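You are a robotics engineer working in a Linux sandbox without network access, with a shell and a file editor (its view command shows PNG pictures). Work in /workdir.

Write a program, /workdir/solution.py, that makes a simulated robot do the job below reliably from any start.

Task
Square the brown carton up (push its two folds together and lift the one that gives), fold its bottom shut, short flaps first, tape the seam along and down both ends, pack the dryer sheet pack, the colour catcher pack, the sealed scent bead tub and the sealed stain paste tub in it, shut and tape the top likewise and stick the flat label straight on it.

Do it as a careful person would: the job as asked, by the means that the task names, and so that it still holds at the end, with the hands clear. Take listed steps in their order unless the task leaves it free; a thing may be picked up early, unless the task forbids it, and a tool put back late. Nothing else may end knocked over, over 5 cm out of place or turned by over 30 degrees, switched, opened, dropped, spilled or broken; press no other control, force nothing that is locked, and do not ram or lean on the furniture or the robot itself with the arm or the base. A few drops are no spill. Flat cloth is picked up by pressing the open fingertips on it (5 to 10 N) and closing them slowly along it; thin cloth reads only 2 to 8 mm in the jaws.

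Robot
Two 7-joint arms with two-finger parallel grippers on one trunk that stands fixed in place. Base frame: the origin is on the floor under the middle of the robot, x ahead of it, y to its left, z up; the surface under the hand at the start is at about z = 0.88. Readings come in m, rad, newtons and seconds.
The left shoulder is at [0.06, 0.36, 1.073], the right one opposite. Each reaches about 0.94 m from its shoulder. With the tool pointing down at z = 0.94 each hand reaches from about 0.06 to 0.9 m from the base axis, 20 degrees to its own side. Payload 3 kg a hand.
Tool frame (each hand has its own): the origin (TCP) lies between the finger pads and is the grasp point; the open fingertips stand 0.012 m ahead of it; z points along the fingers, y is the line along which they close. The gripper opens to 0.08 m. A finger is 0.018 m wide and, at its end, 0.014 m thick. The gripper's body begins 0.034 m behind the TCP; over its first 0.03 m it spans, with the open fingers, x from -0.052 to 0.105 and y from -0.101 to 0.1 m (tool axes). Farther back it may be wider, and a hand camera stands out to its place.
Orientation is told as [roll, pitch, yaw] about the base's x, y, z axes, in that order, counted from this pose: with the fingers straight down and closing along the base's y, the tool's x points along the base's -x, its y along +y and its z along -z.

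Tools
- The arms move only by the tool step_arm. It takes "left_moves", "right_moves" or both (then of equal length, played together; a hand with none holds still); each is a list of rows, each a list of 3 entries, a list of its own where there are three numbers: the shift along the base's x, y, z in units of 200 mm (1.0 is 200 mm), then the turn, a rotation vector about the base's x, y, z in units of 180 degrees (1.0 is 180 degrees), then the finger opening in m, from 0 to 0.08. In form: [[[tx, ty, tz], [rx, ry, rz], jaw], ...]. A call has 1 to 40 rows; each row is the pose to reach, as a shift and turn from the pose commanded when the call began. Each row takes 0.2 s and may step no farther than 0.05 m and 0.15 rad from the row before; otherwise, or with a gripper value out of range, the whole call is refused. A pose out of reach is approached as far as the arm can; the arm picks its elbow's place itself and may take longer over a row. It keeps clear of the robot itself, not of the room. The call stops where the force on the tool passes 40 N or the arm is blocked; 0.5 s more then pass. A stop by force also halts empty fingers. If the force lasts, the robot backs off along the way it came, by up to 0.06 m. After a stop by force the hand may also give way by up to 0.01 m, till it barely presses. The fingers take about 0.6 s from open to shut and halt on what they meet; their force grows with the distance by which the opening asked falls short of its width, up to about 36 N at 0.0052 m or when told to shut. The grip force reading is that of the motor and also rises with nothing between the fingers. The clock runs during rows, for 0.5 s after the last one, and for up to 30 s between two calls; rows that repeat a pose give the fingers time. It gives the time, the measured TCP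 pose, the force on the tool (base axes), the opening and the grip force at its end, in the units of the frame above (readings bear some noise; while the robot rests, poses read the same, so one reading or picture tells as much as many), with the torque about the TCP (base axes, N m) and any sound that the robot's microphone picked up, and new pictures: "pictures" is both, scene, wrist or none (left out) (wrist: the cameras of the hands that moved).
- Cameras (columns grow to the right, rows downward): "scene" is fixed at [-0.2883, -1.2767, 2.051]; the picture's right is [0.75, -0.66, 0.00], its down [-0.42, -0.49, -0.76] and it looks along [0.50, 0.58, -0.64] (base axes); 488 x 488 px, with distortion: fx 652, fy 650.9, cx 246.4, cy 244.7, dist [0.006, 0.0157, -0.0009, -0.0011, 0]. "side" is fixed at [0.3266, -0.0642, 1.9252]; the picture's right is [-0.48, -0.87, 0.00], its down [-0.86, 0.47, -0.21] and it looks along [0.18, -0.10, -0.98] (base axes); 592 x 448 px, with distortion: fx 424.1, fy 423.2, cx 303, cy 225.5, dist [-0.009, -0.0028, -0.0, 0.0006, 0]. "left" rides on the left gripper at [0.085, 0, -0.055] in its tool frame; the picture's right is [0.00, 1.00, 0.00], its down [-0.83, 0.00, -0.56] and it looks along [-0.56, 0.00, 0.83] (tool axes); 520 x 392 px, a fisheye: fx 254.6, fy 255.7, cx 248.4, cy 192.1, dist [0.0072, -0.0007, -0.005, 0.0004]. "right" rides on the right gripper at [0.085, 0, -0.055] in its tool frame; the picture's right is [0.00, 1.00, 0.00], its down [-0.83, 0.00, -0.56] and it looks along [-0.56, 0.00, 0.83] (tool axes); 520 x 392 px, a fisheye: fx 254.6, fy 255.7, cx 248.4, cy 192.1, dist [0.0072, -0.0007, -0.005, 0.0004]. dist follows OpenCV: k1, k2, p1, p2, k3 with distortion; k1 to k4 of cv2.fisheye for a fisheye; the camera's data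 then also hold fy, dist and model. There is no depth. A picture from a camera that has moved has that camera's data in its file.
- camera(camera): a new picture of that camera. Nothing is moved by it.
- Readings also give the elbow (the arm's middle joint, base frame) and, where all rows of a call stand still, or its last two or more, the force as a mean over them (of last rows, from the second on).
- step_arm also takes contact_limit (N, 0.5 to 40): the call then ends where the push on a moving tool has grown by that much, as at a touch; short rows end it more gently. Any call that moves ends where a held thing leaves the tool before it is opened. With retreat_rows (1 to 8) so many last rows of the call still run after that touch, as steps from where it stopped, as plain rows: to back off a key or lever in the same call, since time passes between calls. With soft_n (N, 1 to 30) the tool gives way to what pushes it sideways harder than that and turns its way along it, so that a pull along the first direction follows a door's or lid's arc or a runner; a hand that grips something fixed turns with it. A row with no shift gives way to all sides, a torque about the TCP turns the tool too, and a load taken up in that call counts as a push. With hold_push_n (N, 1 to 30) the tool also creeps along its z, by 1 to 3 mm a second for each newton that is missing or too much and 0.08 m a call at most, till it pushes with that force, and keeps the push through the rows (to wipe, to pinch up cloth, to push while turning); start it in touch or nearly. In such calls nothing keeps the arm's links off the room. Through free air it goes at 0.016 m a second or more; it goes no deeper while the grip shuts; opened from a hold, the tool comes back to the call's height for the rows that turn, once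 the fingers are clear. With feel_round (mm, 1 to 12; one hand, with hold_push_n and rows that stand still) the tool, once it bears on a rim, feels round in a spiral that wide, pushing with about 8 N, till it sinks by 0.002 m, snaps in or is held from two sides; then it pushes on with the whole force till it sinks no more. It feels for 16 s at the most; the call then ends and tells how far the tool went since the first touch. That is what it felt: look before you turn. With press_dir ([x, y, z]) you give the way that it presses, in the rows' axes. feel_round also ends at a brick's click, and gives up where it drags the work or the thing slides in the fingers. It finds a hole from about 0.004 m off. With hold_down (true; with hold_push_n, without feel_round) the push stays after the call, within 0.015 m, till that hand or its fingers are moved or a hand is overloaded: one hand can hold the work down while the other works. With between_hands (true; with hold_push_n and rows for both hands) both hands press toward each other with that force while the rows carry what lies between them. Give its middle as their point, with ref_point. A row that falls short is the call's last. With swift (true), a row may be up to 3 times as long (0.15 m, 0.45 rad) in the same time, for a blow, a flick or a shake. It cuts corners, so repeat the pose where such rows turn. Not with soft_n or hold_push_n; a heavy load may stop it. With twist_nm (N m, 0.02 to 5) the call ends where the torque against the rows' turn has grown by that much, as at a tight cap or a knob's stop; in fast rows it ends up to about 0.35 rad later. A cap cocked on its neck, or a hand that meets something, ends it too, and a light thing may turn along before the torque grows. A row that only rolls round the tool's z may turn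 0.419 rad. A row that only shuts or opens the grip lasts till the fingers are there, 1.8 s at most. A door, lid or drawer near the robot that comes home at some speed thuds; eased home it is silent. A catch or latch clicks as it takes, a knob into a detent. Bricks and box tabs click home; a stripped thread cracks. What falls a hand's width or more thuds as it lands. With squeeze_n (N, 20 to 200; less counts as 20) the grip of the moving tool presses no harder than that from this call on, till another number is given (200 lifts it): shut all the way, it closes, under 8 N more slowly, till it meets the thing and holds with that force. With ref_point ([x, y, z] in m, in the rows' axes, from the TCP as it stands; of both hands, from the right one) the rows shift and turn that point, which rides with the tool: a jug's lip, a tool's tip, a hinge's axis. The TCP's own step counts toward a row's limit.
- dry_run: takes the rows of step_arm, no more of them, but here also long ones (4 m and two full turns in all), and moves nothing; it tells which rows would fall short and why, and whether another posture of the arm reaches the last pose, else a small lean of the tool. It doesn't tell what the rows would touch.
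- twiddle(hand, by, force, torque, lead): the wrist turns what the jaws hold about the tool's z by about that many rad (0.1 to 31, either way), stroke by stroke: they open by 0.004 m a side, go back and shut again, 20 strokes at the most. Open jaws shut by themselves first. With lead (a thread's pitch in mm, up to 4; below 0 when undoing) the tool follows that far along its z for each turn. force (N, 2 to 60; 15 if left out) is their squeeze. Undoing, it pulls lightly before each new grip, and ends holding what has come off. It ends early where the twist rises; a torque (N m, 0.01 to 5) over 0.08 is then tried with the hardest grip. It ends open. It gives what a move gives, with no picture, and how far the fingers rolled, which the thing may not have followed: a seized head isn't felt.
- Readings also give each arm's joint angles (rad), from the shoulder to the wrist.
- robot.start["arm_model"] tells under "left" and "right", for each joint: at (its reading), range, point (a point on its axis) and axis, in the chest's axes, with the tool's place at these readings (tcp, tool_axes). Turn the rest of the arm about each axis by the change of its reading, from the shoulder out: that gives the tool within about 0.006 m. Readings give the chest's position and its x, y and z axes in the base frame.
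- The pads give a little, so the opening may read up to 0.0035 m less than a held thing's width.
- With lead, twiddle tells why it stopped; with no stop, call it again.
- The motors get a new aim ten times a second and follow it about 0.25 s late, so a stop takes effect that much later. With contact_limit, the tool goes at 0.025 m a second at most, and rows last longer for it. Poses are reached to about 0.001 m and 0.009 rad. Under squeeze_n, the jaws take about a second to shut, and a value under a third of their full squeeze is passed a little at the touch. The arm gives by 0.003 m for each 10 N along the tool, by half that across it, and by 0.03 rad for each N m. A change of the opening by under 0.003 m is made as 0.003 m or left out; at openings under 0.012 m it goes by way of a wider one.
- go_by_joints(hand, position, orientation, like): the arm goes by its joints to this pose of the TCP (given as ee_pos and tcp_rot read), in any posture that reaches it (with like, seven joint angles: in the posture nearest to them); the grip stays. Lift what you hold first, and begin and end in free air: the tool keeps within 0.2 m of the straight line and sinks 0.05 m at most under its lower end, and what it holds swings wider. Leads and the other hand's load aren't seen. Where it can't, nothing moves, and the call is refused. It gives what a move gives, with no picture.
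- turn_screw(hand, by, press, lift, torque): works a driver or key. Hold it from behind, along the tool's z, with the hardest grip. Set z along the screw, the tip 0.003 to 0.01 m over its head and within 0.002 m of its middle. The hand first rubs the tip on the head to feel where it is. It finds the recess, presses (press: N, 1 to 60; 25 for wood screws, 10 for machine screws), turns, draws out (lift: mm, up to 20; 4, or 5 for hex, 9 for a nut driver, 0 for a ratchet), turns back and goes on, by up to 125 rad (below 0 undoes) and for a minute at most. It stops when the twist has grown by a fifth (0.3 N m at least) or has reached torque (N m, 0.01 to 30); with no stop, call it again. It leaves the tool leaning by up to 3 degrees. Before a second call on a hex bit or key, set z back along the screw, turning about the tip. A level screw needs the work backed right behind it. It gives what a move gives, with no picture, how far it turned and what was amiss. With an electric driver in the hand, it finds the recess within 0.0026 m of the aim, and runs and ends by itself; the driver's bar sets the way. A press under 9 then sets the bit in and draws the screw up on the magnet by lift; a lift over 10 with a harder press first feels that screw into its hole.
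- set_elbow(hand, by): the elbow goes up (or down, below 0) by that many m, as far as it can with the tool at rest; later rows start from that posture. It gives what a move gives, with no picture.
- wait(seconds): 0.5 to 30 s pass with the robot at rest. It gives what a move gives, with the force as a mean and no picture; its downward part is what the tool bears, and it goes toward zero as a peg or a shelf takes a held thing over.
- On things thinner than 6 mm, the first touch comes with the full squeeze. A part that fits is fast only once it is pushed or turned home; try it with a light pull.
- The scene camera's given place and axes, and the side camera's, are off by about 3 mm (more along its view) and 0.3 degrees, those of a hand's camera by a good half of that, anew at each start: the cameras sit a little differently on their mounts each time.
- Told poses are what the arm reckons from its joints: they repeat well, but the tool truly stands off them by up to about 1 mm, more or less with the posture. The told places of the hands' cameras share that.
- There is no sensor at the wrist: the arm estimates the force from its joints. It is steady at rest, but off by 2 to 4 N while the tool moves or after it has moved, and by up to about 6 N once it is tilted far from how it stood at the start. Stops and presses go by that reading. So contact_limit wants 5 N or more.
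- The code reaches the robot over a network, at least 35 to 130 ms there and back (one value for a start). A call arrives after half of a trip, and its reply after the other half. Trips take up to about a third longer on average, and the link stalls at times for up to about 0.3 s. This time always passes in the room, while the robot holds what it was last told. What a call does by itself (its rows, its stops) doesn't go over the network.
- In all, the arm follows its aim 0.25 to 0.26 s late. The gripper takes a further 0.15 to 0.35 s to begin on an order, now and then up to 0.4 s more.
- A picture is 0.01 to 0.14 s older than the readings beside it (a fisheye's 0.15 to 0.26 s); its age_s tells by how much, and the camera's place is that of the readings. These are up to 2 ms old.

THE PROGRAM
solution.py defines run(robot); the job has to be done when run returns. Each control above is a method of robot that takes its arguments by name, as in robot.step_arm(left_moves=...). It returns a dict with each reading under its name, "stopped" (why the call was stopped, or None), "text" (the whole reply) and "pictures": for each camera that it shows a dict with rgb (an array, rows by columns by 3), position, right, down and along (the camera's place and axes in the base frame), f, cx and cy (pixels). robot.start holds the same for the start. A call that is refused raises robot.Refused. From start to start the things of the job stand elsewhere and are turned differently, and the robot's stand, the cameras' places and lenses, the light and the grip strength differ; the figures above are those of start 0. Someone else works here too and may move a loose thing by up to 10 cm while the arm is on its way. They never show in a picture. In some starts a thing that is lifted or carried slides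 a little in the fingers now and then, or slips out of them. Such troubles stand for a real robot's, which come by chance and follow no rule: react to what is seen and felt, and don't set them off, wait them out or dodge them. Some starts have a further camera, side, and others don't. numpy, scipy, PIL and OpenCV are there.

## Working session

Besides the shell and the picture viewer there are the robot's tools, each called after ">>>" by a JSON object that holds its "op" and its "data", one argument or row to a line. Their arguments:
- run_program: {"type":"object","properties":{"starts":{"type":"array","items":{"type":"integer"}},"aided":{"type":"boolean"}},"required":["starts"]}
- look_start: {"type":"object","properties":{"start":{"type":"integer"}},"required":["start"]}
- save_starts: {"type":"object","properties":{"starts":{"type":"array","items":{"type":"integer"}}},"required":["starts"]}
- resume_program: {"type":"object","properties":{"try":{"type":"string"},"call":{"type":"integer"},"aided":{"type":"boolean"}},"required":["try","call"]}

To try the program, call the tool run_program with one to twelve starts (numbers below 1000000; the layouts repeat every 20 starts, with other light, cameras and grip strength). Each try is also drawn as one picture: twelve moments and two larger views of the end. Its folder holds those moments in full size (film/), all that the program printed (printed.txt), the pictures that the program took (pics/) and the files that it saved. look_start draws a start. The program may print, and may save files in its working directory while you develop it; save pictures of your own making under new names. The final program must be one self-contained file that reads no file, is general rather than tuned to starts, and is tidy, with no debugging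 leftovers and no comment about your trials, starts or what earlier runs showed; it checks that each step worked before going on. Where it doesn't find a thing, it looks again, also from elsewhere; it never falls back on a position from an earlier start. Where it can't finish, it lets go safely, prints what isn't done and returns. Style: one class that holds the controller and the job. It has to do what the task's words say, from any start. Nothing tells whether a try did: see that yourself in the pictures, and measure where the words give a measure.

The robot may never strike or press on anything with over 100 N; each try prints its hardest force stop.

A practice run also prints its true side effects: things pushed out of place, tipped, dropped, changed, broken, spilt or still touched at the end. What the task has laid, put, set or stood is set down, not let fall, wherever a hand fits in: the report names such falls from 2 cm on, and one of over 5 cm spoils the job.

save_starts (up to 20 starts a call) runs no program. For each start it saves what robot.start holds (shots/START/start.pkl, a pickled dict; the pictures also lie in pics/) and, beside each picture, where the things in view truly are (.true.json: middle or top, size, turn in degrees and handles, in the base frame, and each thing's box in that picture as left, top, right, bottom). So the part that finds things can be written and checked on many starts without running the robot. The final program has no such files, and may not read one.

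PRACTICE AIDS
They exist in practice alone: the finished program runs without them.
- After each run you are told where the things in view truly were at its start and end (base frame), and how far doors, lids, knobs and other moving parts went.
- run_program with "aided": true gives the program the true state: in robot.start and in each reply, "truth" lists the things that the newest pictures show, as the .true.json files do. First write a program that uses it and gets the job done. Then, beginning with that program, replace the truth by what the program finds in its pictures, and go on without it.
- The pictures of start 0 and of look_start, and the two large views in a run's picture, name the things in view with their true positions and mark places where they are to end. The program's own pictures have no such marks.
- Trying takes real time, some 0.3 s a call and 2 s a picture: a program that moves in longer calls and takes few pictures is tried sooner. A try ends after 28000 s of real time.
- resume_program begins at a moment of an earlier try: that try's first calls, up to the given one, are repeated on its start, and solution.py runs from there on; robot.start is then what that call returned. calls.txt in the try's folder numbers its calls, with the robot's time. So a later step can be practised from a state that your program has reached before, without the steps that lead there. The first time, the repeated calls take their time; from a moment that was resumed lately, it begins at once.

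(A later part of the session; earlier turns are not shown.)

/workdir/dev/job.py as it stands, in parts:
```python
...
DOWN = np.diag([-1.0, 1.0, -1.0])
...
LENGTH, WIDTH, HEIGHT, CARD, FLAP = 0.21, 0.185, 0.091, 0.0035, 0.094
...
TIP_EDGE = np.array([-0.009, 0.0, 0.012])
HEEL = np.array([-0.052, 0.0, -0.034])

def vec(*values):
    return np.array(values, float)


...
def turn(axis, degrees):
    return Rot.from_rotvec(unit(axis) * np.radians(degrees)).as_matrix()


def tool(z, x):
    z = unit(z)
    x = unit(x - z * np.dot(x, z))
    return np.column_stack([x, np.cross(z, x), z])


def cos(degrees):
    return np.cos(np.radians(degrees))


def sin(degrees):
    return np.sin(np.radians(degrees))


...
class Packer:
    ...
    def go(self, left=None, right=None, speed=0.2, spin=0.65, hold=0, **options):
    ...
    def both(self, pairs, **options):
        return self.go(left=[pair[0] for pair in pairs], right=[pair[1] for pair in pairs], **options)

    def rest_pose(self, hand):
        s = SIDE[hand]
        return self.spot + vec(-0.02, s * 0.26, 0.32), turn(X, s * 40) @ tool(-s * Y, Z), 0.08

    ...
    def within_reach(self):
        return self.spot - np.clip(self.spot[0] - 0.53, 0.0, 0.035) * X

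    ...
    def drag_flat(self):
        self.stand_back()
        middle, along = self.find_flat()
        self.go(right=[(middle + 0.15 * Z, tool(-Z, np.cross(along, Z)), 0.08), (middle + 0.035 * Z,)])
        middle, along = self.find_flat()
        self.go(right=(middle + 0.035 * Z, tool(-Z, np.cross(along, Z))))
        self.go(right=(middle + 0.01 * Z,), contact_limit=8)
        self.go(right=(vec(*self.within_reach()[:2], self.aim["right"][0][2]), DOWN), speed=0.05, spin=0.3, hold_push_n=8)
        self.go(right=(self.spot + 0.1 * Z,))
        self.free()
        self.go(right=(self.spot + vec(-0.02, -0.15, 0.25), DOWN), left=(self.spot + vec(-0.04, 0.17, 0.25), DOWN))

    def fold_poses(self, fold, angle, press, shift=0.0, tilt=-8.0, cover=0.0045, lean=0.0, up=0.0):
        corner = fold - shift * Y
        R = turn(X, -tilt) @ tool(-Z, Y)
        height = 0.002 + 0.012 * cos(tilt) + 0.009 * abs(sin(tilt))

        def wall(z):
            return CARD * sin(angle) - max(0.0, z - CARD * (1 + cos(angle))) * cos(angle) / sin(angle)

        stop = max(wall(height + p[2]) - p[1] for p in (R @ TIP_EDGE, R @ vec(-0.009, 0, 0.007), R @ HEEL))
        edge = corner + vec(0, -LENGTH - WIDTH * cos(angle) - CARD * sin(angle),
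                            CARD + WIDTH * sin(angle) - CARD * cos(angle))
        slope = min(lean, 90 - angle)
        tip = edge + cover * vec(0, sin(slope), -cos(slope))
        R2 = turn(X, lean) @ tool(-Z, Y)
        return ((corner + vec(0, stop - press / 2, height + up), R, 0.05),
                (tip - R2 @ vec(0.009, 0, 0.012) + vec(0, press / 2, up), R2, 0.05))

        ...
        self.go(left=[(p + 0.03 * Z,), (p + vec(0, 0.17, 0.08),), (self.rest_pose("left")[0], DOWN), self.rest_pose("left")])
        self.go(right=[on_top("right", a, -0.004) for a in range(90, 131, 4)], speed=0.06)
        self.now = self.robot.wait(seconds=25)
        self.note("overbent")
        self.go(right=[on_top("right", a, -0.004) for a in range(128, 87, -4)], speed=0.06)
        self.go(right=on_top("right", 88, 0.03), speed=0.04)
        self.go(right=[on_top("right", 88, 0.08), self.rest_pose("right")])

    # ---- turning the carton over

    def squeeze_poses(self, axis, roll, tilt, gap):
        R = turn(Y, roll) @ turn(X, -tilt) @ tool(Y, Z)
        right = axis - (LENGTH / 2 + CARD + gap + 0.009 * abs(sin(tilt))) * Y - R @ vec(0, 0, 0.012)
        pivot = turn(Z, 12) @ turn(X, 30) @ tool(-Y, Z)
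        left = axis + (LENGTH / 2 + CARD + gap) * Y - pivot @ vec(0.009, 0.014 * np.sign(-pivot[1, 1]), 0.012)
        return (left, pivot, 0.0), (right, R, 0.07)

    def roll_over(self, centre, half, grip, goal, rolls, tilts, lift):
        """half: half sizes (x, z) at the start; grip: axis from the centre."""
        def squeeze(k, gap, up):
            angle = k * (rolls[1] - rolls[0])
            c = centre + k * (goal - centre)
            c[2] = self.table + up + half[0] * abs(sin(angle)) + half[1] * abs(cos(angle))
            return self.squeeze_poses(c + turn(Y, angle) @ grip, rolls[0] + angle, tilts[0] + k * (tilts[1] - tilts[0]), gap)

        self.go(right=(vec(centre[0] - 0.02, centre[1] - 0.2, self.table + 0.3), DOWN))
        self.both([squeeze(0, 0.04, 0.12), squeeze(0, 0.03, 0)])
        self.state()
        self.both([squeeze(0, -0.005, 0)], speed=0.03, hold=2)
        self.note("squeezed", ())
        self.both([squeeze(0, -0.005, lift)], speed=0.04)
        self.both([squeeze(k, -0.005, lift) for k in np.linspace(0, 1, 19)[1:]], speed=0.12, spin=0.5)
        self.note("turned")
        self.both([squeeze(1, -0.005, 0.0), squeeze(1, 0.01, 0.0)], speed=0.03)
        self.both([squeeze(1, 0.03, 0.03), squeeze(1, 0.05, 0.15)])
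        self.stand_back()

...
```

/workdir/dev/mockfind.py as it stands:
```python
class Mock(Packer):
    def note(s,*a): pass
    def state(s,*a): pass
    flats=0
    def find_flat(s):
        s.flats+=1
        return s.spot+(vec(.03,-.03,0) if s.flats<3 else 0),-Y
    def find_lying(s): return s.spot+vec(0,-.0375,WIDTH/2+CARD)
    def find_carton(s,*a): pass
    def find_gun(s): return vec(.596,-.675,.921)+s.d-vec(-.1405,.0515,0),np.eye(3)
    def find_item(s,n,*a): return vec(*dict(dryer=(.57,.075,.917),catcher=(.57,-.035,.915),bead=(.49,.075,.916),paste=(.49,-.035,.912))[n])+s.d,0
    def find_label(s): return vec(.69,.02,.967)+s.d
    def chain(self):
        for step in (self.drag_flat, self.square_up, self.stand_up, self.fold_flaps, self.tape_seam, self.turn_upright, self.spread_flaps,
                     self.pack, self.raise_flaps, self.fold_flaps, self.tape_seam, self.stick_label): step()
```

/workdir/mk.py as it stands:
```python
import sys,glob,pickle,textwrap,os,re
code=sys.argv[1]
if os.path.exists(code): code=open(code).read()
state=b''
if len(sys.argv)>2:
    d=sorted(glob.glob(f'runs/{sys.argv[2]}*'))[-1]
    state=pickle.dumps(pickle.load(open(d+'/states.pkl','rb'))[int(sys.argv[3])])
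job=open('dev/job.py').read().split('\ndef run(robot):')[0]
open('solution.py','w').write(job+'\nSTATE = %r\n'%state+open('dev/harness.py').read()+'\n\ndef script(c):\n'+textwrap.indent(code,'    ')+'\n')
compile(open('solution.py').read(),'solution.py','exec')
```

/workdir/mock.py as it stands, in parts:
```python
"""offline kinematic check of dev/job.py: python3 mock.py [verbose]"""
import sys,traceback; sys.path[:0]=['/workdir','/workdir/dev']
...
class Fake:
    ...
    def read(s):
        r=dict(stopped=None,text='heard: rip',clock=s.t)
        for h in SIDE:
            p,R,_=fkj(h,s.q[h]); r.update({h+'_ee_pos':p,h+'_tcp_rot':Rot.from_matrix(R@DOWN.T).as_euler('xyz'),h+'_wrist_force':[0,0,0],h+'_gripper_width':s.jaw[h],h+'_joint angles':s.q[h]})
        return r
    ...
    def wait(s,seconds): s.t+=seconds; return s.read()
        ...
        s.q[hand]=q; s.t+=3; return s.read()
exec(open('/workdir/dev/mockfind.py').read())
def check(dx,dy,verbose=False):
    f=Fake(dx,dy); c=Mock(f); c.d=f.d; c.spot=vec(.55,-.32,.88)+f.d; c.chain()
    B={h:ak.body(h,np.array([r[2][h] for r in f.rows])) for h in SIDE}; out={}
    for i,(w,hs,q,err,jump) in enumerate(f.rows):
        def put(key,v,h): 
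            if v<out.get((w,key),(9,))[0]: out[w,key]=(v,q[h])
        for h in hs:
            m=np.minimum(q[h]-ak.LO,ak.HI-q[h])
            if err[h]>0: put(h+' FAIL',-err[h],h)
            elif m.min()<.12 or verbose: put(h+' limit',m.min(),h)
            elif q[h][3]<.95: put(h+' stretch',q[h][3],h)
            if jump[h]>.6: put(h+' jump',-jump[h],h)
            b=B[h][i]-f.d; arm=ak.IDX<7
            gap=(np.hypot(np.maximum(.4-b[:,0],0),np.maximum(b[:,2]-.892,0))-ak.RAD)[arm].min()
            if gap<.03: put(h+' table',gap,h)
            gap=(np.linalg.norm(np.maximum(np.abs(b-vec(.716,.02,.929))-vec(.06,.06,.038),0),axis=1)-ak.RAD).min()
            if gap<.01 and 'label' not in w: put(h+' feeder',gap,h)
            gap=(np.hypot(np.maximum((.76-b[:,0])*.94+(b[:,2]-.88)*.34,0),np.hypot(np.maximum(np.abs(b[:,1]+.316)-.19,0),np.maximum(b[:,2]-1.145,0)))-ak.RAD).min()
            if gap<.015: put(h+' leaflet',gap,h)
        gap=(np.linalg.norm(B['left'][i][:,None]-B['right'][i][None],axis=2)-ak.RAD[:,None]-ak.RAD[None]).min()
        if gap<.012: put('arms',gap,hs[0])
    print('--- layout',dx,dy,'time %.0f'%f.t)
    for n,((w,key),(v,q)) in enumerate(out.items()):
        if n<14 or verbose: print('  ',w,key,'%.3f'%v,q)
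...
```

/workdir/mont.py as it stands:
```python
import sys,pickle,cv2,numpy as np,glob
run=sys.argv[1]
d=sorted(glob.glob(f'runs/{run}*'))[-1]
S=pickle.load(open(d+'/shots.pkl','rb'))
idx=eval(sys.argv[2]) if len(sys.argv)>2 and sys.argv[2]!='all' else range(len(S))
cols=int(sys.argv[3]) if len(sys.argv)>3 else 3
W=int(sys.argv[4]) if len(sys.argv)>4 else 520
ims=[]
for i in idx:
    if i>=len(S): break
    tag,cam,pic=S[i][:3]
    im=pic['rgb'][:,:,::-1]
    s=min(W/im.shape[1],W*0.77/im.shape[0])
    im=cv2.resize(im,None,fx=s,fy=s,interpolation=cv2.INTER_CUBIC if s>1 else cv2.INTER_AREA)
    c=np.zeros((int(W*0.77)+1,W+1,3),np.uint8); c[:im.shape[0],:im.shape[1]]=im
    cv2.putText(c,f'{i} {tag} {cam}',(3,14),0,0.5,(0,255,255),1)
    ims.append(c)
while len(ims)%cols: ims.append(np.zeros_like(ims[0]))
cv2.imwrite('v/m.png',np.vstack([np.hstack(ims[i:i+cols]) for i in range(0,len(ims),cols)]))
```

>>> {"op": "run_program", "data": {
  "starts": [9],
  "aided": true
}}

```text
start 9: the program ran to its end; ended at 32 s after 19 calls; force stops 1, the hardest at 50 N; side effects: welcome right is still touched; welcome back is still touched; welcome left is still touched; picture: runs/059_start9/film.png
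truly, at the start (base frame, m): brown carton middle [0.608, -0.086, 0.882], turned -85.0 degrees; dryer sheet pack middle [0.637, 0.229, 0.917], turned -90.0 degrees; brown carton inside top [0.568, -0.089, 0.976], turned -85.0 degrees; colour catcher pack middle [0.636, 0.119, 0.915], turned -90.0 degrees; sealed scent bead tub middle [0.557, 0.229, 0.916], turned -90.0 degrees; sealed stain paste tub middle [0.556, 0.119, 0.912], turned -90.0 degrees; flat label middle [0.757, 0.173, 0.967], turned -90.0 degrees; supplies work board middle [0.682, 0.174, 0.886], turned -90.0 degrees; brown carton back bottom flap middle [0.531, -0.278, 0.892], turned to 0.0 degrees (shut 90.0, open 0.0); brown carton right bottom flap middle [0.536, -0.29, 0.885], turned to -0.0 degrees (shut 90.0, open 0.0); brown carton back wall middle [0.623, -0.27, 0.892], turned to 178.0 degrees (shut 90.0, open 0.0); brown carton left bottom flap middle [0.518, -0.081, 0.889], turned to 0.0 degrees (shut 90.0, open 0.0); brown carton front bottom flap middle [0.516, -0.094, 0.882], turned to 0.0 degrees (shut 90.0, open 0.0); label feeder middle [0.783, 0.173, 0.929], turned -90.0 degrees; brown carton right wall middle [0.625, -0.283, 0.885], turned to 2.0 degrees (shut 90.0, open 0.0); brown carton left wall middle [0.607, -0.073, 0.889], turned to 2.0 degrees (shut 90.0, open 0.0)
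truly, at the end (base frame, m): brown carton middle [0.584, -0.189, 0.882], turned -90.0 degrees; dryer sheet pack middle [0.637, 0.229, 0.917], turned -90.0 degrees; brown carton inside top [0.545, -0.189, 0.976], turned -90.0 degrees; colour catcher pack middle [0.636, 0.119, 0.915], turned -90.0 degrees; sealed scent bead tub middle [0.557, 0.229, 0.916], turned -90.0 degrees; sealed stain paste tub middle [0.556, 0.119, 0.912], turned -90.0 degrees; flat label middle [0.757, 0.173, 0.967], turned -90.0 degrees; brown carton left wall middle [0.584, -0.103, 0.974], turned to 77.1 degrees (shut 90.0, open 0.0); brown carton right wall middle [0.584, -0.317, 0.973], turned to 77.1 degrees (shut 90.0, open 0.0); brown carton back wall middle [0.584, -0.23, 1.066], turned to 102.9 degrees (shut 90.0, open 0.0); brown carton left top flap middle [0.673, -0.103, 0.974], turned to 0.0 degrees (shut 90.0, open 0.0); brown carton left bottom flap middle [0.496, -0.103, 0.974], turned to 0.0 degrees (shut 90.0, open 0.0); brown carton right top flap middle [0.673, -0.317, 0.973], turned to -0.0 degrees (shut 90.0, open 0.0); brown carton right bottom flap middle [0.496, -0.316, 0.973], turned to -0.0 degrees (shut 90.0, open 0.0); brown carton back top flap middle [0.677, -0.23, 1.066], turned to 0.0 degrees (shut 90.0, open 0.0); brown carton back bottom flap middle [0.492, -0.23, 1.066], turned to 0.0 degrees (shut 90.0, open 0.0)
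truly, parts that move: brown carton back bottom flap turns from 90 (shut) to 0 (open) degrees: 0 at the start, 0 to 0 on the way, 0 at the end; brown carton right bottom flap turns from 90 (shut) to 0 (open) degrees: -0 at the start, -0 to -0 on the way, -0 at the end; brown carton back wall turns from 90 (shut) to 0 (open) degrees: 178 at the start, 102.6 to 178 on the way, 102.9 at the end; brown carton left bottom flap turns from 90 (shut) to 0 (open) degrees: 0 at the start, 0 to 0 on the way, 0 at the end; brown carton front bottom flap turns from 90 (shut) to 0 (open) degrees: 0 at the start, 0 to 0 on the way, 0 at the end; brown carton right wall turns from 90 (shut) to 0 (open) degrees: 2 at the start, 2 to 77.1 on the way, 77.1 at the end; brown carton left wall turns from 90 (shut) to 0 (open) degrees: 2 at the start, 2 to 77.4 on the way, 77.1 at the end; brown carton left top flap turns from 90 (shut) to 0 (open) degrees: 0 at the start, 0 to 0 on the way, 0 at the end
== drag_flat 0
[3] flat None None None a=2.0  F [1. 0. 0.] [0. 0. 1.] err [ 0 -1  0] [ 0 -1  0] gun [278.  69. -66.] 0.0801
[6] flat [0.608, -0.086, 0.882] -85.0 0 a=2.0  F [ 1. -0.  0.] [-1.  0.  0.] err [ 0 -1  0] [0 1 0]
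   [8] stopped in row 1 (right hand): the force on the tool changed by as much as was asked; the commanded pose now lies on the row's line, as far along as the tool got
== square_up 11
[13] flat [0.585, -0.074, 0.882] -90.0 0 a=2.0  F [ 0.  0. -0.] [ 1.  0. -1.] err [0 0 1] [0 0 0]
[14] arc (2, -0.016, 0, -8, 0.0045, 0, 0.02) None None None a=0.0  F [-1.  2. -0.] [-1. -1.  0.] err [-1  0  1] [1 0 1]
[14]  t=20.7
     l p=[0.5843 0.0468 0.9159] F=[-0.6, 1.8, -0.2] T=[-0.31, -0.07, -0.07] w=0.0500 q=[ 0.21  0.44  0.39  1.9  -0.35  0.94 -0.78]
     r p=[ 0.5855 -0.3806  0.9145] F=[-1.0, -0.8, 0.4] T=[0.12, -0.03, -0.15] w=0.0500 q=[ 0.01  0.17 -0.05  2.3   0.01  0.67  1.52]
[15] arc (14, 0.016, 0.006) None None None a=0.0  F [-1. 20.  4.] [ -2. -17.   0.] err [2 9 0] [ 1 -7  1]
[16] cracked None None None a=11.9  F [-1. 20.  4.] [ -2. -17.   0.] err [2 9 0] [ 1 -7  1]
[17] arc (40, 0.005, 0.13, 8) None None None a=0.0  F [ 1.  7. -2.] [-1. -6.  2.] err [ 1  3 -2] [ 1 -2  2]
[18] arc (68, 0.003, 0.13, 24, 0.0045, 8) None None None a=0.0  F [ 0.  5. -1.] [-1. -4.  4.] err [ 1  2 -1] [ 2 -2  4]
   [19] stopped in row 8 (right hand): the force on the tool passed its limit at 50 N (the readings are from after the stop); the commanded pose is now the measured one
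[19] ABORT t=32.2
     l p=[ 0.5854 -0.0675  0.8967] F=[0.4, 1.4, 0.6] T=[-0.12, -0.14, 0.01] w=0.0500 q=[-0.    0.65  0.69  1.91 -0.07  0.48 -0.98]
     r p=[ 0.5876 -0.3448  1.0742] F=[-0.8, -1.7, 0.2] T=[0.02, 0.07, -0.05] w=0.0500 q=[ 0.02 -0.06 -0.05  2.13  0.23  1.08  1.43]
```

View /workdir/runs/059_start9/film.png

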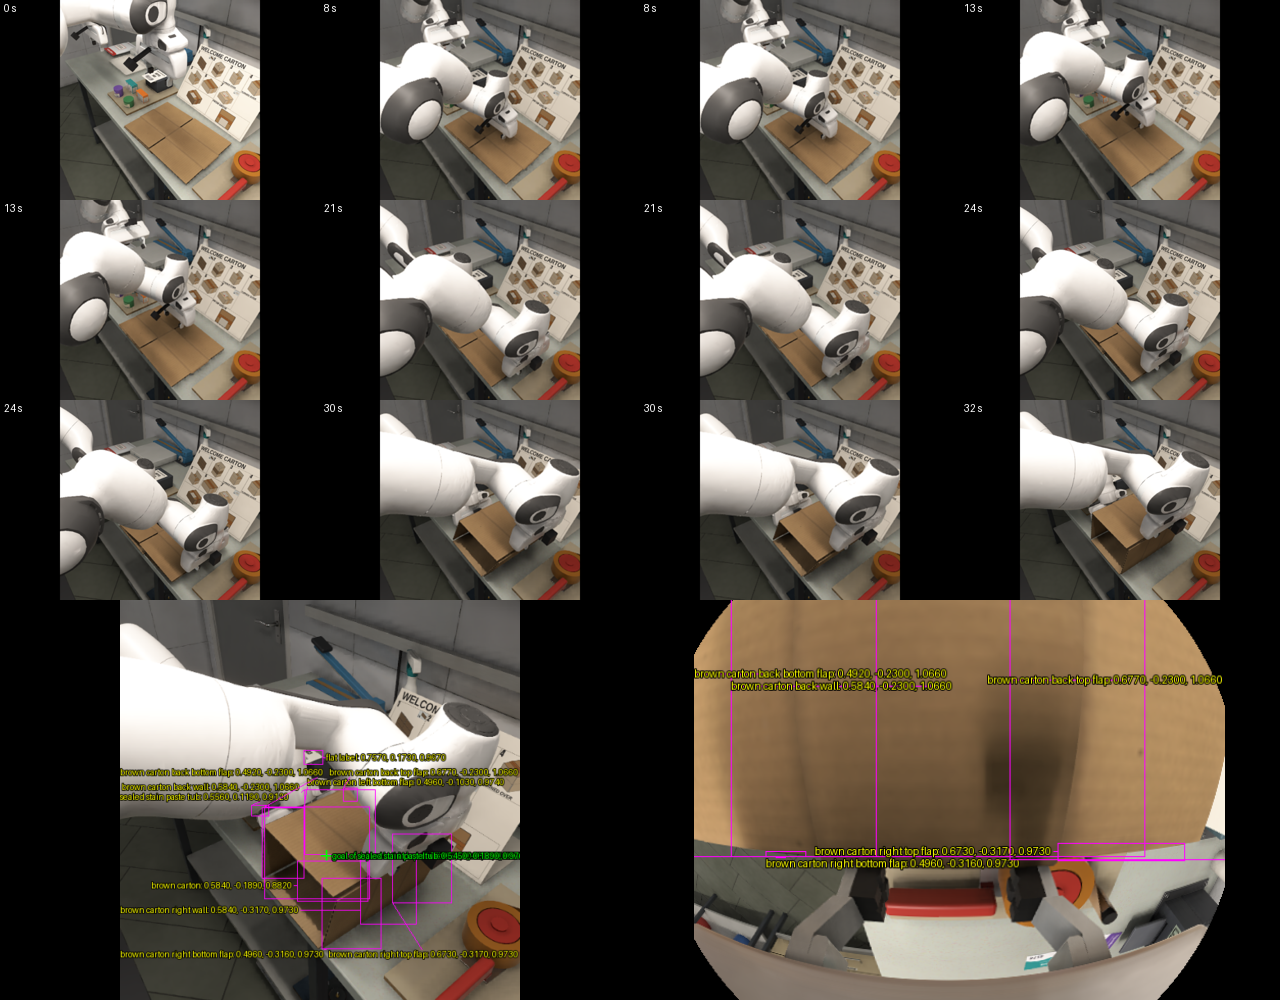

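```bash
cd /workdir && ls runs/059_start9 runs/059_start9/film; cat runs/059_start9/calls.txt | cut -c1-200; ls runs | tail -40 | tr '\n' ' '; grep -h "arc\|pinned\|on top\|overbent" runs/027*/printed.txt runs/05[78]*/printed.txt
```

```text
runs/059_start9:
calls.txt
film
film.png
log.pkl
pics
printed.txt
shots.pkl
solution.py
states.pkl

runs/059_start9/film:
00_0s.png
01_8s.png
02_8s.png
03_13s.png
04_13s.png
05_21s.png
06_21s.png
07_24s.png
08_24s.png
09_30s.png
10_30s.png
11_32s.png
1 3.4 s step_arm
2 3.5 s camera
3 3.7 s camera
4 7.9 s step_arm
5 8.0 s camera
6 8.2 s camera
7 9.0 s step_arm
8 10.5 s step_arm
9 12.0 s step_arm
10 13.2 s step_arm
11 16.6 s step_arm
12 16.7 s camera
13 16.9 s camera
14 20.7 s step_arm
15 24.1 s step_arm
16 24.2 s camera
17 27.9 s step_arm
18 30.1 s step_arm
19 32.2 s step_arm
021_start11 022_start11 023_start11 024_start11 025_start11 026_start11 027_start11 028_start11 029_start11 030_start11 031_start11 032_start11 033_start11 034_start11 035_start11 036_start11 037_start11 038_start11 039_start11 040_start11 041_start11 042_start11 043_start11 044_start11 045_start11 046_start11 047_start11 048_start11 049_start11 050_start11 051_start11 052_start11 053_start11 054_start11 055_start11 056_start11 057_start0 057_start7 058_start7 059_start9 [8] arc (2, -0.016, 0, -8, 0.0045, 0, 0.02) [0.502, -0.227, 0.882] -90.0 0 a=2.0  F [-1.  0. -0.] [-0. -2. -1.] err [0 0 0] [1 0 0]
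[10] arc (14, 0.016, 0.006) [0.503, -0.232, 0.882] -90.0 0 a=13.7  F [-2. 22.  4.] [  1. -20.   2.] err [ 2  8 -1] [ 0 -6  3]
[12] arc (40, 0.005, 0.13, 8) [0.502, -0.355, 0.883] -90.0 1 a=39.7  F [-1.  6. -1.] [-0. -6.  2.] err [ 0  2 -1] [ 0 -2  1]
[14] arc (68, 0.003, 0.13, 24, 0.0045, 8) [0.502, -0.357, 0.886] -90.0 2 a=70.6  F [ 0.  2. -1.] [-1. -3. -1.] err [0 0 0] [0 0 0]
[16] arc (88, 0.0, 0.13, 24, 0.035, 8) [0.502, -0.342, 0.882] -90.0 0 a=82.6  F [-2.  2.  3.] [ 1. -4.  1.] err [0 1 1] [0 0 1]
[18] pinned [0.502, -0.343, 0.882] -90.0 0 a=82.8  F [-2.  2.  3.] [-2. -6.  9.] err [0 1 2] [0 0 0]
[21] on top [0.502, -0.343, 0.882] -90.0 0 a=82.8  F [-2.  2.  8.] [-1. -5. 10.] err [-1  1  5] [0 0 0]
[28] overbent [0.503, -0.365, 0.882] -90.0 0 a=132.2  F [-0. -0.  1.] [ 1. -0. -1.] err [0 0 0] [1 0 0]
[14] arc (2, -0.016, 0, -8, 0.0045, 0, 0.02) None None None a=0.0  F [ 1. -0.  0.] [ 1.  1. -0.] err [0 0 0] [0 0 0]
[15] arc (14, 0.016, 0.006) None None None a=0.0  F [ 0. 21.  4.] [  1. -17.   1.] err [3 8 0] [-1 -6  1]
[17] arc (40, 0.005, 0.13, 8) None None None a=0.0  F [ 0.  3. -2.] [-1. -5.  2.] err [0 1 0] [-1 -2  1]
[18] arc (68, 0.003, 0.13, 24, 0.0045, 8) None None None a=0.0  F [-1.  0. -2.] [-1. -3.  1.] err [0 0 0] [0 0 0]
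[19] arc (88, 0.0, 0.13, 24, 0.035, 8) None None None a=0.0  F [-2.  2.  2.] [ 1. -4.  2.] err [0 1 2] [0 0 1]
[21] pinned [0.554, -0.348, 0.882] -90.0 0 a=84.3  F [-1.  2.  1.] [ 1. -5.  7.] err [0 1 1] [0 0 0]
[24] on top None None None a=19.3  F [-1. -1.  0.] [ 1. -0.  1.] err [0 0 0] [-1  0 -6] gun [205.  43. -35.] 0.0499
[30] overbent None None None a=19.3  F [-1.  0. -2.] [ 1. -1.  1.] err [11  1  1] [ 0 -4 -1]
[14] arc (2, -0.016, 0, -8, 0.0045, 0, 0.02) None None None a=0.0  F [-0. -1. -0.] [-3. -1.  1.] err [-1  0  0] [-1  0  1]
[15] arc (14, 0.016, 0.006) None None None a=0.0  F [ 1. 22.  5.] [ -2. -23.   3.] err [1 8 0] [ 0 -5  2]
[17] arc (40, 0.005, 0.13, 8) None None None a=0.0  F [ 0.  2. -2.] [-1. -6.  0.] err [0 0 0] [ 0 -1  0]
[18] arc (68, 0.003, 0.13, 24, 0.0045, 8) None None None a=0.0  F [ 0.  1. -1.] [-1. -3. -2.] err [0 0 0] [0 0 0]
[19] arc (88, 0.0, 0.13, 24, 0.035, 8) None None None a=0.0  F [2. 2. 2.] [-3. -6.  3.] err [0 1 1] [ 0 -1  1]
[21] pinned None None None a=83.2  F [1. 4. 2.] [-3. -7. 10.] err [0 1 1] [0 0 0]
[24] on top None None None a=83.0  F [ 2. -1.  9.] [-1. -4.  9.] err [0 0 5] [0 0 0]
[30] overbent [0.452, -0.215, 0.882] -90.0 0 a=132.1  F [1. 0. 1.] [-3. -1.  0.] err [0 0 1] [0 0 1]
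```

```bash
cd /workdir && python3 - <<'E'
s=open('dev/job.py').read()
a=s.index("    def fold_poses("); b=s.index("    # ---- turning the carton over")
s=s[:a]+'''    @staticmethod
    def stop_pose(corner, angle):
        tilt = np.interp(angle, (36, 50, 60), (-8, 20, 24))
        R = turn(X, -tilt) @ tool(-Z, Y)
        height = 0.002 + 0.012 * cos(tilt) + 0.009 * abs(sin(tilt))

        def wall(z):
            return CARD * sin(angle) - max(0.0, z - CARD * (1 + cos(angle))) * cos(angle) / sin(angle)

        stop = max(wall(height + p[2]) - p[1] for p in (R @ TIP_EDGE, R @ vec(-0.009, 0, 0.007), R @ HEEL))
        return corner + vec(0, stop, height), R, 0.05

    @staticmethod
    def fork_pose(corner, angle):
        jaw, pitch = 0.05, np.interp(angle, (10, 60), (77, 65))
        R = turn(X, 90 - pitch) @ DOWN
        fold = corner + vec(0, -LENGTH - WIDTH * cos(angle), CARD + WIDTH * sin(angle))
        edge = fold - CARD * vec(0, sin(angle), cos(angle))
        hover = np.interp(angle, (30, 70, 95), (0.002, 0.0, -0.005))
        below = edge[2] - (fold[2] + CARD + hover - jaw * cos(pitch))
        slope = max(angle, pitch)
        tip = edge + below * vec(0, cos(slope) / sin(slope), -1)
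        return tip + R @ vec(0, jaw / 2, -0.012), R, jaw

    def square_up(self):
        middle, along = self.find_flat()
        fold = middle + (LENGTH + WIDTH) / 2 * Y

        def corner(angle):
            return fold - np.interp(angle, (7, 14, 20, 36, 45), (0, 0.006, 0.025, 0.12, 0.14)) * Y

        def poses(angle, press=None, up=0.0):
            press = np.interp(angle, (14, 20, 40, 80), (0.017, 0.009, 0.005, 0.003)) if press is None else press
            return (self.stop_pose(corner(angle) + vec(0, -press / 2, up), angle),
                    self.fork_pose(corner(angle) + vec(0, press / 2, up), angle))

        self.both([poses(2, -0.016, 0.12), poses(2, -0.016, 0.02)])
        self.state()
        self.both([poses(2, -0.016), poses(2), poses(7), poses(14)], speed=0.03)
        self.note("cracked", ("scene", "right"))
        for angles in ((20, 28, 36, 40), (45, 50, 60, 70), (80, 88, 95, 100)):
            self.both([poses(a) for a in angles], speed=0.06)
            self.note("arc", ("scene", "right"))
        p = self.aim["left"][0]
        self.go(left=[(p + vec(0, 0.012, 0.03),), (p + vec(0, 0.05, 0.2),), (self.rest_pose("left")[0], DOWN), self.rest_pose("left")])
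        self.note("left away", ("left",))
        self.go(right=[poses(a)[1] for a in range(105, 131, 5)], speed=0.06)
        self.now = self.robot.wait(seconds=25)
        self.note("overbent", ("left",))
        self.go(right=[poses(a)[1] for a in range(125, 89, -5)], speed=0.06)
        self.note("back", ("left",))
        self.go(right=poses(90, -0.02, 0.03)[1], speed=0.04)
        self.go(right=[poses(90, -0.04, 0.08)[1], self.rest_pose("right")])

'''+s[b:]
s=s.replace("self.go(right=(vec(*self.within_reach()[:2], self.aim","self.go(right=(vec(self.spot[0] - 0.025, self.spot[1], self.aim")
s=s.replace("self.both([squeeze(0, 0.04, 0.12), squeeze(0, 0.03, 0)])","self.both([squeeze(0, 0.04, 0.12), squeeze(0, 0.025, 0)])")
open('dev/job.py','w').write(s)
s=open('mock.py').read()
s=s.replace("""            gap=(np.hypot(np.maximum((.76""","""            gap=(np.hypot(np.maximum(np.hypot(b[:,0]-.632,np.maximum(np.abs(b[:,1]+.667)-.02,0))-.054,0),np.maximum(b[:,2]-.952,0))-ak.RAD).min()
            gap=min(gap,(np.linalg.norm(np.maximum(np.abs(b-vec(.5,-.692,.921))-vec(.06,.04,.015),0),axis=1)-ak.RAD).min())
            if gap<.015 and 'gun' not in w: put(h+' gun',gap,h)
            gap=(np.hypot(np.maximum((.76""")
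open('mock.py','w').write(s)
s=open('dev/mockfind.py').read()
s=s.replace("if s.flats<3 else 0)","if s.flats<3 else -.025*X)").replace("vec(0,-.0375,","vec(-.025,-.0475,")
open('dev/mockfind.py','w').write(s)
E
python3 mock.py; python3 mk.py "c.run()"
```

```text
--- layout 0 0 time 822
   fold_flaps:277 arms 0.011 [-1.29 -0.87  1.73  1.79  2.08  1.27  1.42]
   roll_over:224 right gun 0.011 [ 0.02  0.57 -0.67  1.96  1.34  2.15 -1.02]
--- layout -0.1 0.05 time 821
   fold_flaps:277 arms 0.011 [-0.93 -0.9   1.47  2.14  2.12  1.35  1.38]
   roll_over:224 right gun 0.008 [ 1.35 -0.67 -1.87  2.4   0.76  1.4  -0.79]
   roll_over:226 right gun 0.008 [ 1.48 -0.43 -2.04  2.42  0.73  1.38  0.65]
--- layout -0.1 0.15 time 823
   fold_flaps:277 arms 0.011 [-0.95 -0.72  1.52  2.4   2.07  1.37  1.05]
   roll_over:224 right gun 0.008 [ 1.39 -0.77 -1.71  2.55  0.86  1.12 -0.81]
   roll_over:226 right gun 0.008 [ 1.49 -0.39 -1.82  2.57  0.94  1.22  0.61]
--- layout 0.067 0.154 time 826
   fold_flaps:277 arms 0.011 [-1.42 -0.58  1.73  1.98  1.82  1.36  1.2 ]
   pack_item:418 right stretch 0.808 [ 0.54  0.78  0.31  0.81 -0.22  1.58 -0.8 ]
   pack_item:426 left feeder 0.010 [-0.37  0.36  0.63  2.04 -0.28  0.83 -1.16]
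   pack_item:427 left feeder 0.010 [-0.37  0.36  0.63  2.04 -0.28  0.83 -1.16]
--- layout 0 0.2 time 822
   fold_flaps:277 arms 0.011 [-1.11 -0.58  1.41  2.21  1.8   1.42  1.15]
   roll_over:224 right gun 0.011 [ 0.58  0.41 -0.81  2.25  1.61  1.9  -0.99]
```

>>> {"op": "run_program", "data": {
  "starts": [9],
  "aided": true
}}

```text
start 9: the program ran to its end; ended at 35 s after 27 calls; force stops 0; side effects: welcome right is still touched; picture: runs/060_start9/film.png
truly, at the start (base frame, m): brown carton middle [0.608, -0.086, 0.882], turned -85.0 degrees; dryer sheet pack middle [0.637, 0.229, 0.917], turned -90.0 degrees; brown carton inside top [0.568, -0.089, 0.976], turned -85.0 degrees; colour catcher pack middle [0.636, 0.119, 0.915], turned -90.0 degrees; sealed scent bead tub middle [0.557, 0.229, 0.916], turned -90.0 degrees; sealed stain paste tub middle [0.556, 0.119, 0.912], turned -90.0 degrees; flat label middle [0.757, 0.173, 0.967], turned -90.0 degrees; supplies work board middle [0.682, 0.174, 0.886], turned -90.0 degrees; brown carton back bottom flap middle [0.531, -0.278, 0.892], turned to 0.0 degrees (shut 90.0, open 0.0); brown carton right bottom flap middle [0.536, -0.29, 0.885], turned to -0.0 degrees (shut 90.0, open 0.0); brown carton back wall middle [0.623, -0.27, 0.892], turned to 178.0 degrees (shut 90.0, open 0.0); brown carton left bottom flap middle [0.518, -0.081, 0.889], turned to 0.0 degrees (shut 90.0, open 0.0); brown carton front bottom flap middle [0.516, -0.094, 0.882], turned to 0.0 degrees (shut 90.0, open 0.0); label feeder middle [0.783, 0.173, 0.929], turned -90.0 degrees; brown carton right wall middle [0.625, -0.283, 0.885], turned to 2.0 degrees (shut 90.0, open 0.0); brown carton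 left wall middle [0.607, -0.073, 0.889], turned to 2.0 degrees (shut 90.0, open 0.0)
truly, at the end (base frame, m): dryer sheet pack middle [0.637, 0.229, 0.917], turned -90.0 degrees; brown carton inside top [0.555, -0.061, 0.998], turned -90.0 degrees; colour catcher pack middle [0.636, 0.119, 0.915], turned -90.0 degrees; sealed scent bead tub middle [0.557, 0.229, 0.916], turned -90.0 degrees; sealed stain paste tub middle [0.556, 0.119, 0.912], turned -90.0 degrees; flat label middle [0.757, 0.173, 0.967], turned -90.0 degrees; brown carton left wall middle [0.595, -0.04, 0.955], turned to 35.3 degrees (shut 90.0, open 0.0); brown carton right wall middle [0.595, -0.247, 1.001], turned to 35.3 degrees (shut 90.0, open 0.0); brown carton back wall middle [0.595, -0.204, 1.049], turned to 144.7 degrees (shut 90.0, open 0.0); brown carton left bottom flap middle [0.506, -0.04, 0.954], turned to 0.1 degrees (shut 90.0, open 0.0); brown carton left top flap middle [0.684, -0.04, 0.954], turned to 0.1 degrees (shut 90.0, open 0.0); brown carton right bottom flap middle [0.507, -0.247, 1.001], turned to 0.0 degrees (shut 90.0, open 0.0); brown carton back bottom flap middle [0.503, -0.204, 1.049], turned to 0.2 degrees (shut 90.0, open 0.0); brown carton back top flap middle [0.688, -0.204, 1.049], turned to 0.2 degrees (shut 90.0, open 0.0); brown carton front bottom flap middle [0.502, -0.083, 0.906], turned to -0.1 degrees (shut 90.0, open 0.0); brown carton front top flap middle [0.688, -0.083, 0.906], turned to -0.1 degrees (shut 90.0, open 0.0)
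truly, parts that move: brown carton back bottom flap turns from 90 (shut) to 0 (open) degrees: 0 at the start, 0 to 0.2 on the way, 0.2 at the end; brown carton right bottom flap turns from 90 (shut) to 0 (open) degrees: -0 at the start, -0 to -0 on the way, 0 at the end; brown carton back wall turns from 90 (shut) to 0 (open) degrees: 178 at the start, 107.5 to 178 on the way, 144.7 at the end; brown carton left bottom flap turns from 90 (shut) to 0 (open) degrees: 0 at the start, 0 to 0.1 on the way, 0.1 at the end; brown carton front bottom flap turns from 90 (shut) to 0 (open) degrees: 0 at the start, -0.1 to 0 on the way, -0.1 at the end; brown carton right wall turns from 90 (shut) to 0 (open) degrees: 2 at the start, 2 to 72.5 on the way, 35.3 at the end; brown carton left wall turns from 90 (shut) to 0 (open) degrees: 2 at the start, 2 to 72.5 on the way, 35.3 at the end; brown carton left top flap turns from 90 (shut) to 0 (open) degrees: 0 at the start, 0 to 0.1 on the way, 0.1 at the end
== drag_flat 0
[3] flat None None None a=2.0  F [ 2.  0. -1.] [ 1. -1.  1.] err [0 0 0] [-1 -1  0] gun [278.  69. -67.] 0.0801
[6] flat [0.608, -0.086, 0.882] -85.0 0 a=2.0  F [ 2.  0. -0.] [-1. -1. -0.] err [0 0 0] [0 0 0]
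   [8] stopped in row 1 (right hand): the force on the tool changed by as much as was asked; the commanded pose now lies on the row's line, as far along as the tool got
== square_up 11
[13] flat [0.595, -0.074, 0.882] -90.0 0 a=2.0  F [ 1.  2. -0.] [-1.  0. -0.] err [ 0 -1  1] [0 1 0]
[14]  t=20.5
     l p=[0.5955 0.0471 0.9152] F=[-0.4, 1.3, 0.0] T=[-0.28, 0.02, -0.08] w=0.0500 q=[ 0.2   0.47  0.38  1.86 -0.35  0.95 -0.79]
     r p=[ 0.5948 -0.3492  0.9204] F=[0.4, -0.3, -1.0] T=[0.05, 0.08, -0.07] w=0.0500 q=[ 0.04  0.19 -0.07  2.25  0.36  0.74 -0.3 ]
[17] cracked None None None a=2.1  F [-1. 20.  2.] [ -0. -19.  -0.] err [ 2 10 -1] [ 2 -8  1]
[20] arc None None None a=2.2  F [-1. 23.  2.] [  1. -20.   7.] err [ 3 10 -1] [  1 -10   4] gun [ 84. -80. -52.] 0.0522
[23] arc None None None a=33.2  F [-2. 26. -0.] [ -1. -33.  14.] err [ 2 10 -2] [  1 -17   9]
[26] arc [0.598, -0.176, 0.893] -90.0 6 a=72.5  F [-0. 16. -3.] [ -0. -19.  18.] err [ 1  6 -1] [ 3 -8 11]
   [27] stopped in row 4 (right hand): the held thing left the tool; the commanded pose is now the measured one
[27] ABORT t=35.3
     l p=[ 0.5939 -0.0288  1.0192] F=[1.0, 0.3, -1.6] T=[-0.15, 0.02, -0.01] w=0.0500 q=[-0.21  0.41  0.85  1.91  0.07  0.72 -1.05]
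     r p=[ 0.5953 -0.2742  1.0638] F=[0.1, -0.8, 0.3] T=[-0.07, 0.2, -0.08] w=0.0500 q=[ 0.05 -0.01 -0.02  2.13  0.5   1.07 -0.22]
```

```bash
cd /workdir && python3 mont.py 060 "[6,7,8,9,10,11,12,13]" 4 420; python3 - <<'E'
import pickle
S=pickle.load(open('/workdir/runs/060_start9/shots.pkl','rb'))
for s in S[6:]:
    print(s[0],s[1],s[4]['right'][0],[(k[13:],t['centre'],t.get('now')) for k,t in s[3].items() if 'wall' in k])
E
```

```text
cracked scene [ 0.5967 -0.3423  0.9405] [('right wall', [0.596, -0.274, 0.915], 2.1), ('back wall', [0.596, -0.261, 0.921], 177.9), ('left wall', [0.597, -0.065, 0.898], 2.1)]
cracked right [ 0.5967 -0.3423  0.9405] [('right wall', [0.596, -0.274, 0.915], 2.1), ('back wall', [0.596, -0.261, 0.921], 177.9), ('left wall', [0.597, -0.065, 0.898], 2.1)]
arc scene [ 0.5964 -0.4361  1.0143] [('right wall', [0.597, -0.375, 0.98], 2.2), ('back wall', [0.597, -0.361, 0.983], 177.8), ('left wall', [0.598, -0.175, 0.918], 2.2)]
arc right [ 0.5964 -0.4361  1.0143] [('right wall', [0.597, -0.375, 0.98], 2.2), ('back wall', [0.597, -0.361, 0.983], 177.8), ('left wall', [0.598, -0.175, 0.918], 2.2)]
arc scene [ 0.5964 -0.3775  1.0701] [('right wall', [0.597, -0.362, 1.016], 33.2), ('back wall', [0.597, -0.319, 1.06], 146.8), ('left wall', [0.597, -0.157, 0.96], 33.2)]
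arc right [ 0.5964 -0.3775  1.0701] [('right wall', [0.597, -0.362, 1.016], 33.2), ('back wall', [0.597, -0.319, 1.06], 146.8), ('left wall', [0.597, -0.157, 0.96], 33.2)]
arc scene [ 0.5976 -0.2836  1.0753] [('back wall', [0.598, -0.213, 1.078], 107.6), ('right wall', [0.599, -0.301, 0.996], 72.5), ('left wall', [0.598, -0.088, 0.975], 72.5)]
arc right [ 0.5976 -0.2836  1.0753] [('back wall', [0.598, -0.213, 1.078], 107.5), ('right wall', [0.599, -0.301, 0.996], 72.5), ('left wall', [0.598, -0.088, 0.975], 72.5)]
```

View /workdir/v/m.png

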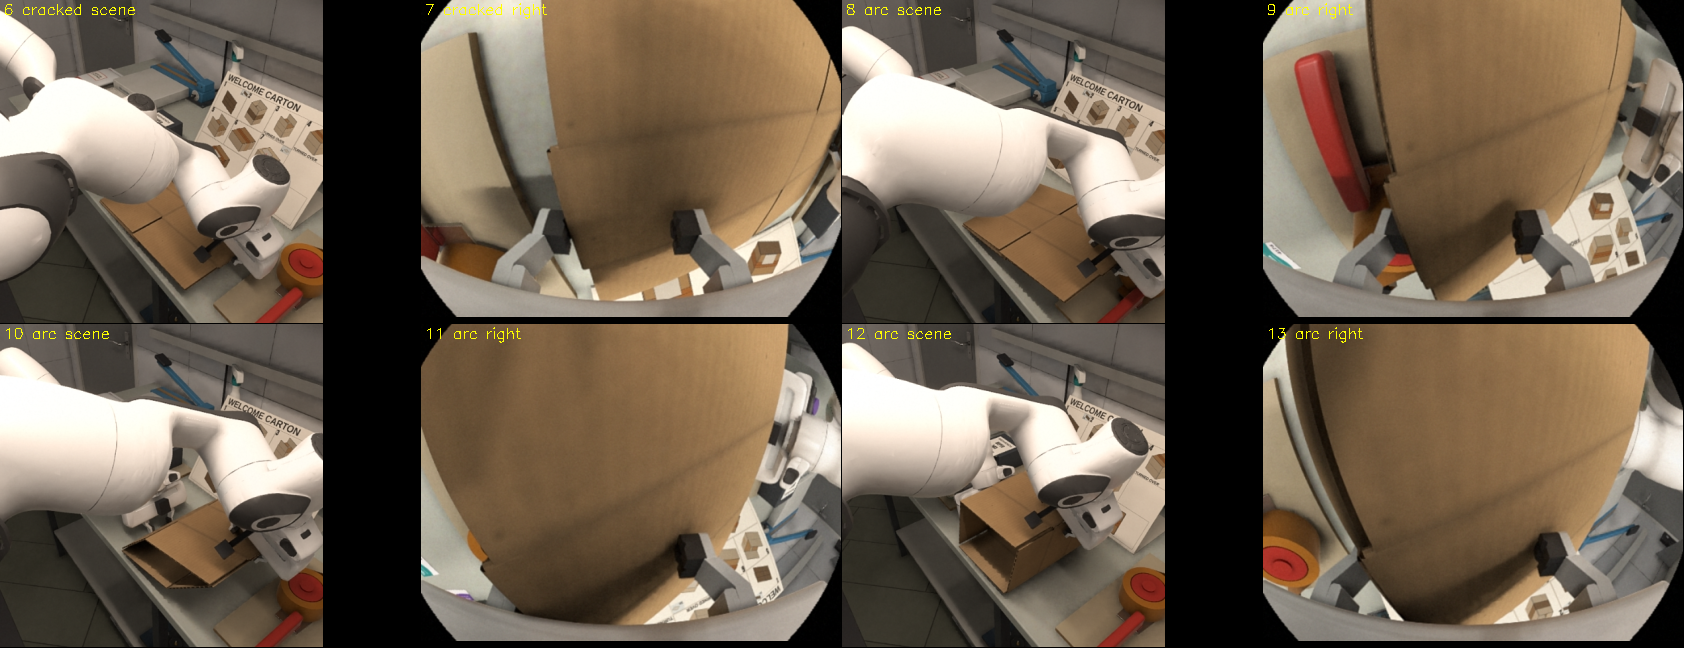

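```bash
cd /workdir && python3 - <<'E'
s=open('dev/job.py').read()
s=s.replace("HEEL = np.array([-0.052, 0.0, -0.034])","HEEL = np.array([-0.052, 0.0, -0.055])")
a=s.index("    @staticmethod\n    def fork_pose("); b=s.index("    # ---- turning the carton over")
s=s[:a]+'''    @staticmethod
    def raised_fold(corner, angle):
        return corner + vec(0, -LENGTH - WIDTH * cos(angle), CARD + WIDTH * sin(angle))

    def push_pose(self, corner, angle):
        R = turn(X, -2) @ tool(-Z, Y)
        edge = self.raised_fold(corner, angle) - CARD * vec(0, sin(angle), cos(angle))
        return edge - np.interp(angle, (14, 36), (0.0045, 0.008)) * Z - R @ vec(0.009, 0, 0.012), R, 0.05

    def fork_pose(self, corner, angle):
        pitch = np.interp(angle, (10, 60, 90), (74, 72, 68))
        R = turn(X, 90 - pitch) @ DOWN
        held = min(angle, 90)
        below = 0.05 * cos(pitch) - CARD * (1 + cos(held))
        inward = 0.05 * sin(pitch) - CARD * sin(held) + below / np.tan(np.radians(max(held, pitch)))
        hover = np.interp(angle, (30, 75, 95), (0.002, 0.001, -0.005))
        jaw = np.interp(angle, (90, 130), (0.05, 0.08))
        return self.raised_fold(corner, angle) + vec(0, inward, CARD + hover) - R @ vec(0, jaw / 2, 0.012), R, jaw

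    def square_up(self):
        middle, along = self.find_flat()
        fold = middle + (LENGTH + WIDTH) / 2 * Y

        def poses(lifter, angle, press=None, up=0.0):
            corner = fold + vec(0, -np.interp(angle, (7, 14, 20, 36, 45), (0, 0.006, 0.025, 0.12, 0.14)), up)
            press = np.interp(angle, (7, 14, 20, 40, 80), (0.021, 0.019, 0.01, 0.005, 0.003)) if press is None else press
            return self.stop_pose(corner - press / 2 * Y, angle), lifter(corner + press / 2 * Y, angle)

        push, fork = self.push_pose, self.fork_pose
        self.both([poses(push, 2, -0.016, 0.12), poses(push, 2, -0.016, 0.02)])
        self.state()
        self.both([poses(push, 2, -0.016), poses(push, 2), poses(push, 7), poses(push, 14)], speed=0.03)
        self.note("cracked")
        self.both([poses(push, a) for a in (20, 28, 36)], speed=0.06, hold=5)
        self.note("eased")
        self.both([poses(push, a, press) for a, press in ((28, 0.003), (20, 0.002), (14, 0.001), (8, 0.0), (6, -0.016))], speed=0.06)
        self.note("let down", ("scene", "right"))
        self.go(right=[poses(push, 6, -0.016, 0.07)[1], poses(fork, 5, -0.016, 0.07)[1], poses(fork, 5, -0.016, 0.02)[1]])
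        self.both([poses(fork, 5, -0.016), poses(fork, 5, 0.005), poses(fork, 10, 0.012), poses(fork, 14, 0.012)], speed=0.03)
        self.note("forked", ("scene", "right"))
        for angles in ((20, 28, 36, 40), (45, 50, 60, 70), (80, 90, 95, 100)):
            self.both([poses(fork, a) for a in angles], speed=0.06)
            self.note("arc", ("scene", "right"))
        p = self.aim["left"][0]
        self.go(left=[(p + vec(0, 0.012, 0.03),), (p + vec(0, 0.05, 0.2),), (self.rest_pose("left")[0], DOWN), self.rest_pose("left")])
        self.note("left away", ("left",))
        self.go(right=[poses(fork, a)[1] for a in range(105, 131, 5)], speed=0.06)
        self.now = self.robot.wait(seconds=25)
        self.note("overbent", ("left",))
        self.go(right=[poses(fork, a)[1] for a in range(125, 89, -5)], speed=0.06)
        self.note("back", ("left",))
        self.go(right=poses(fork, 90, -0.02, 0.03)[1], speed=0.04)
        self.go(right=[poses(fork, 90, -0.04, 0.08)[1], self.rest_pose("right")])

'''+s[b:]
open('dev/job.py','w').write(s)
E
python3 mk.py "c.run()"
```

```text
(no output)
```

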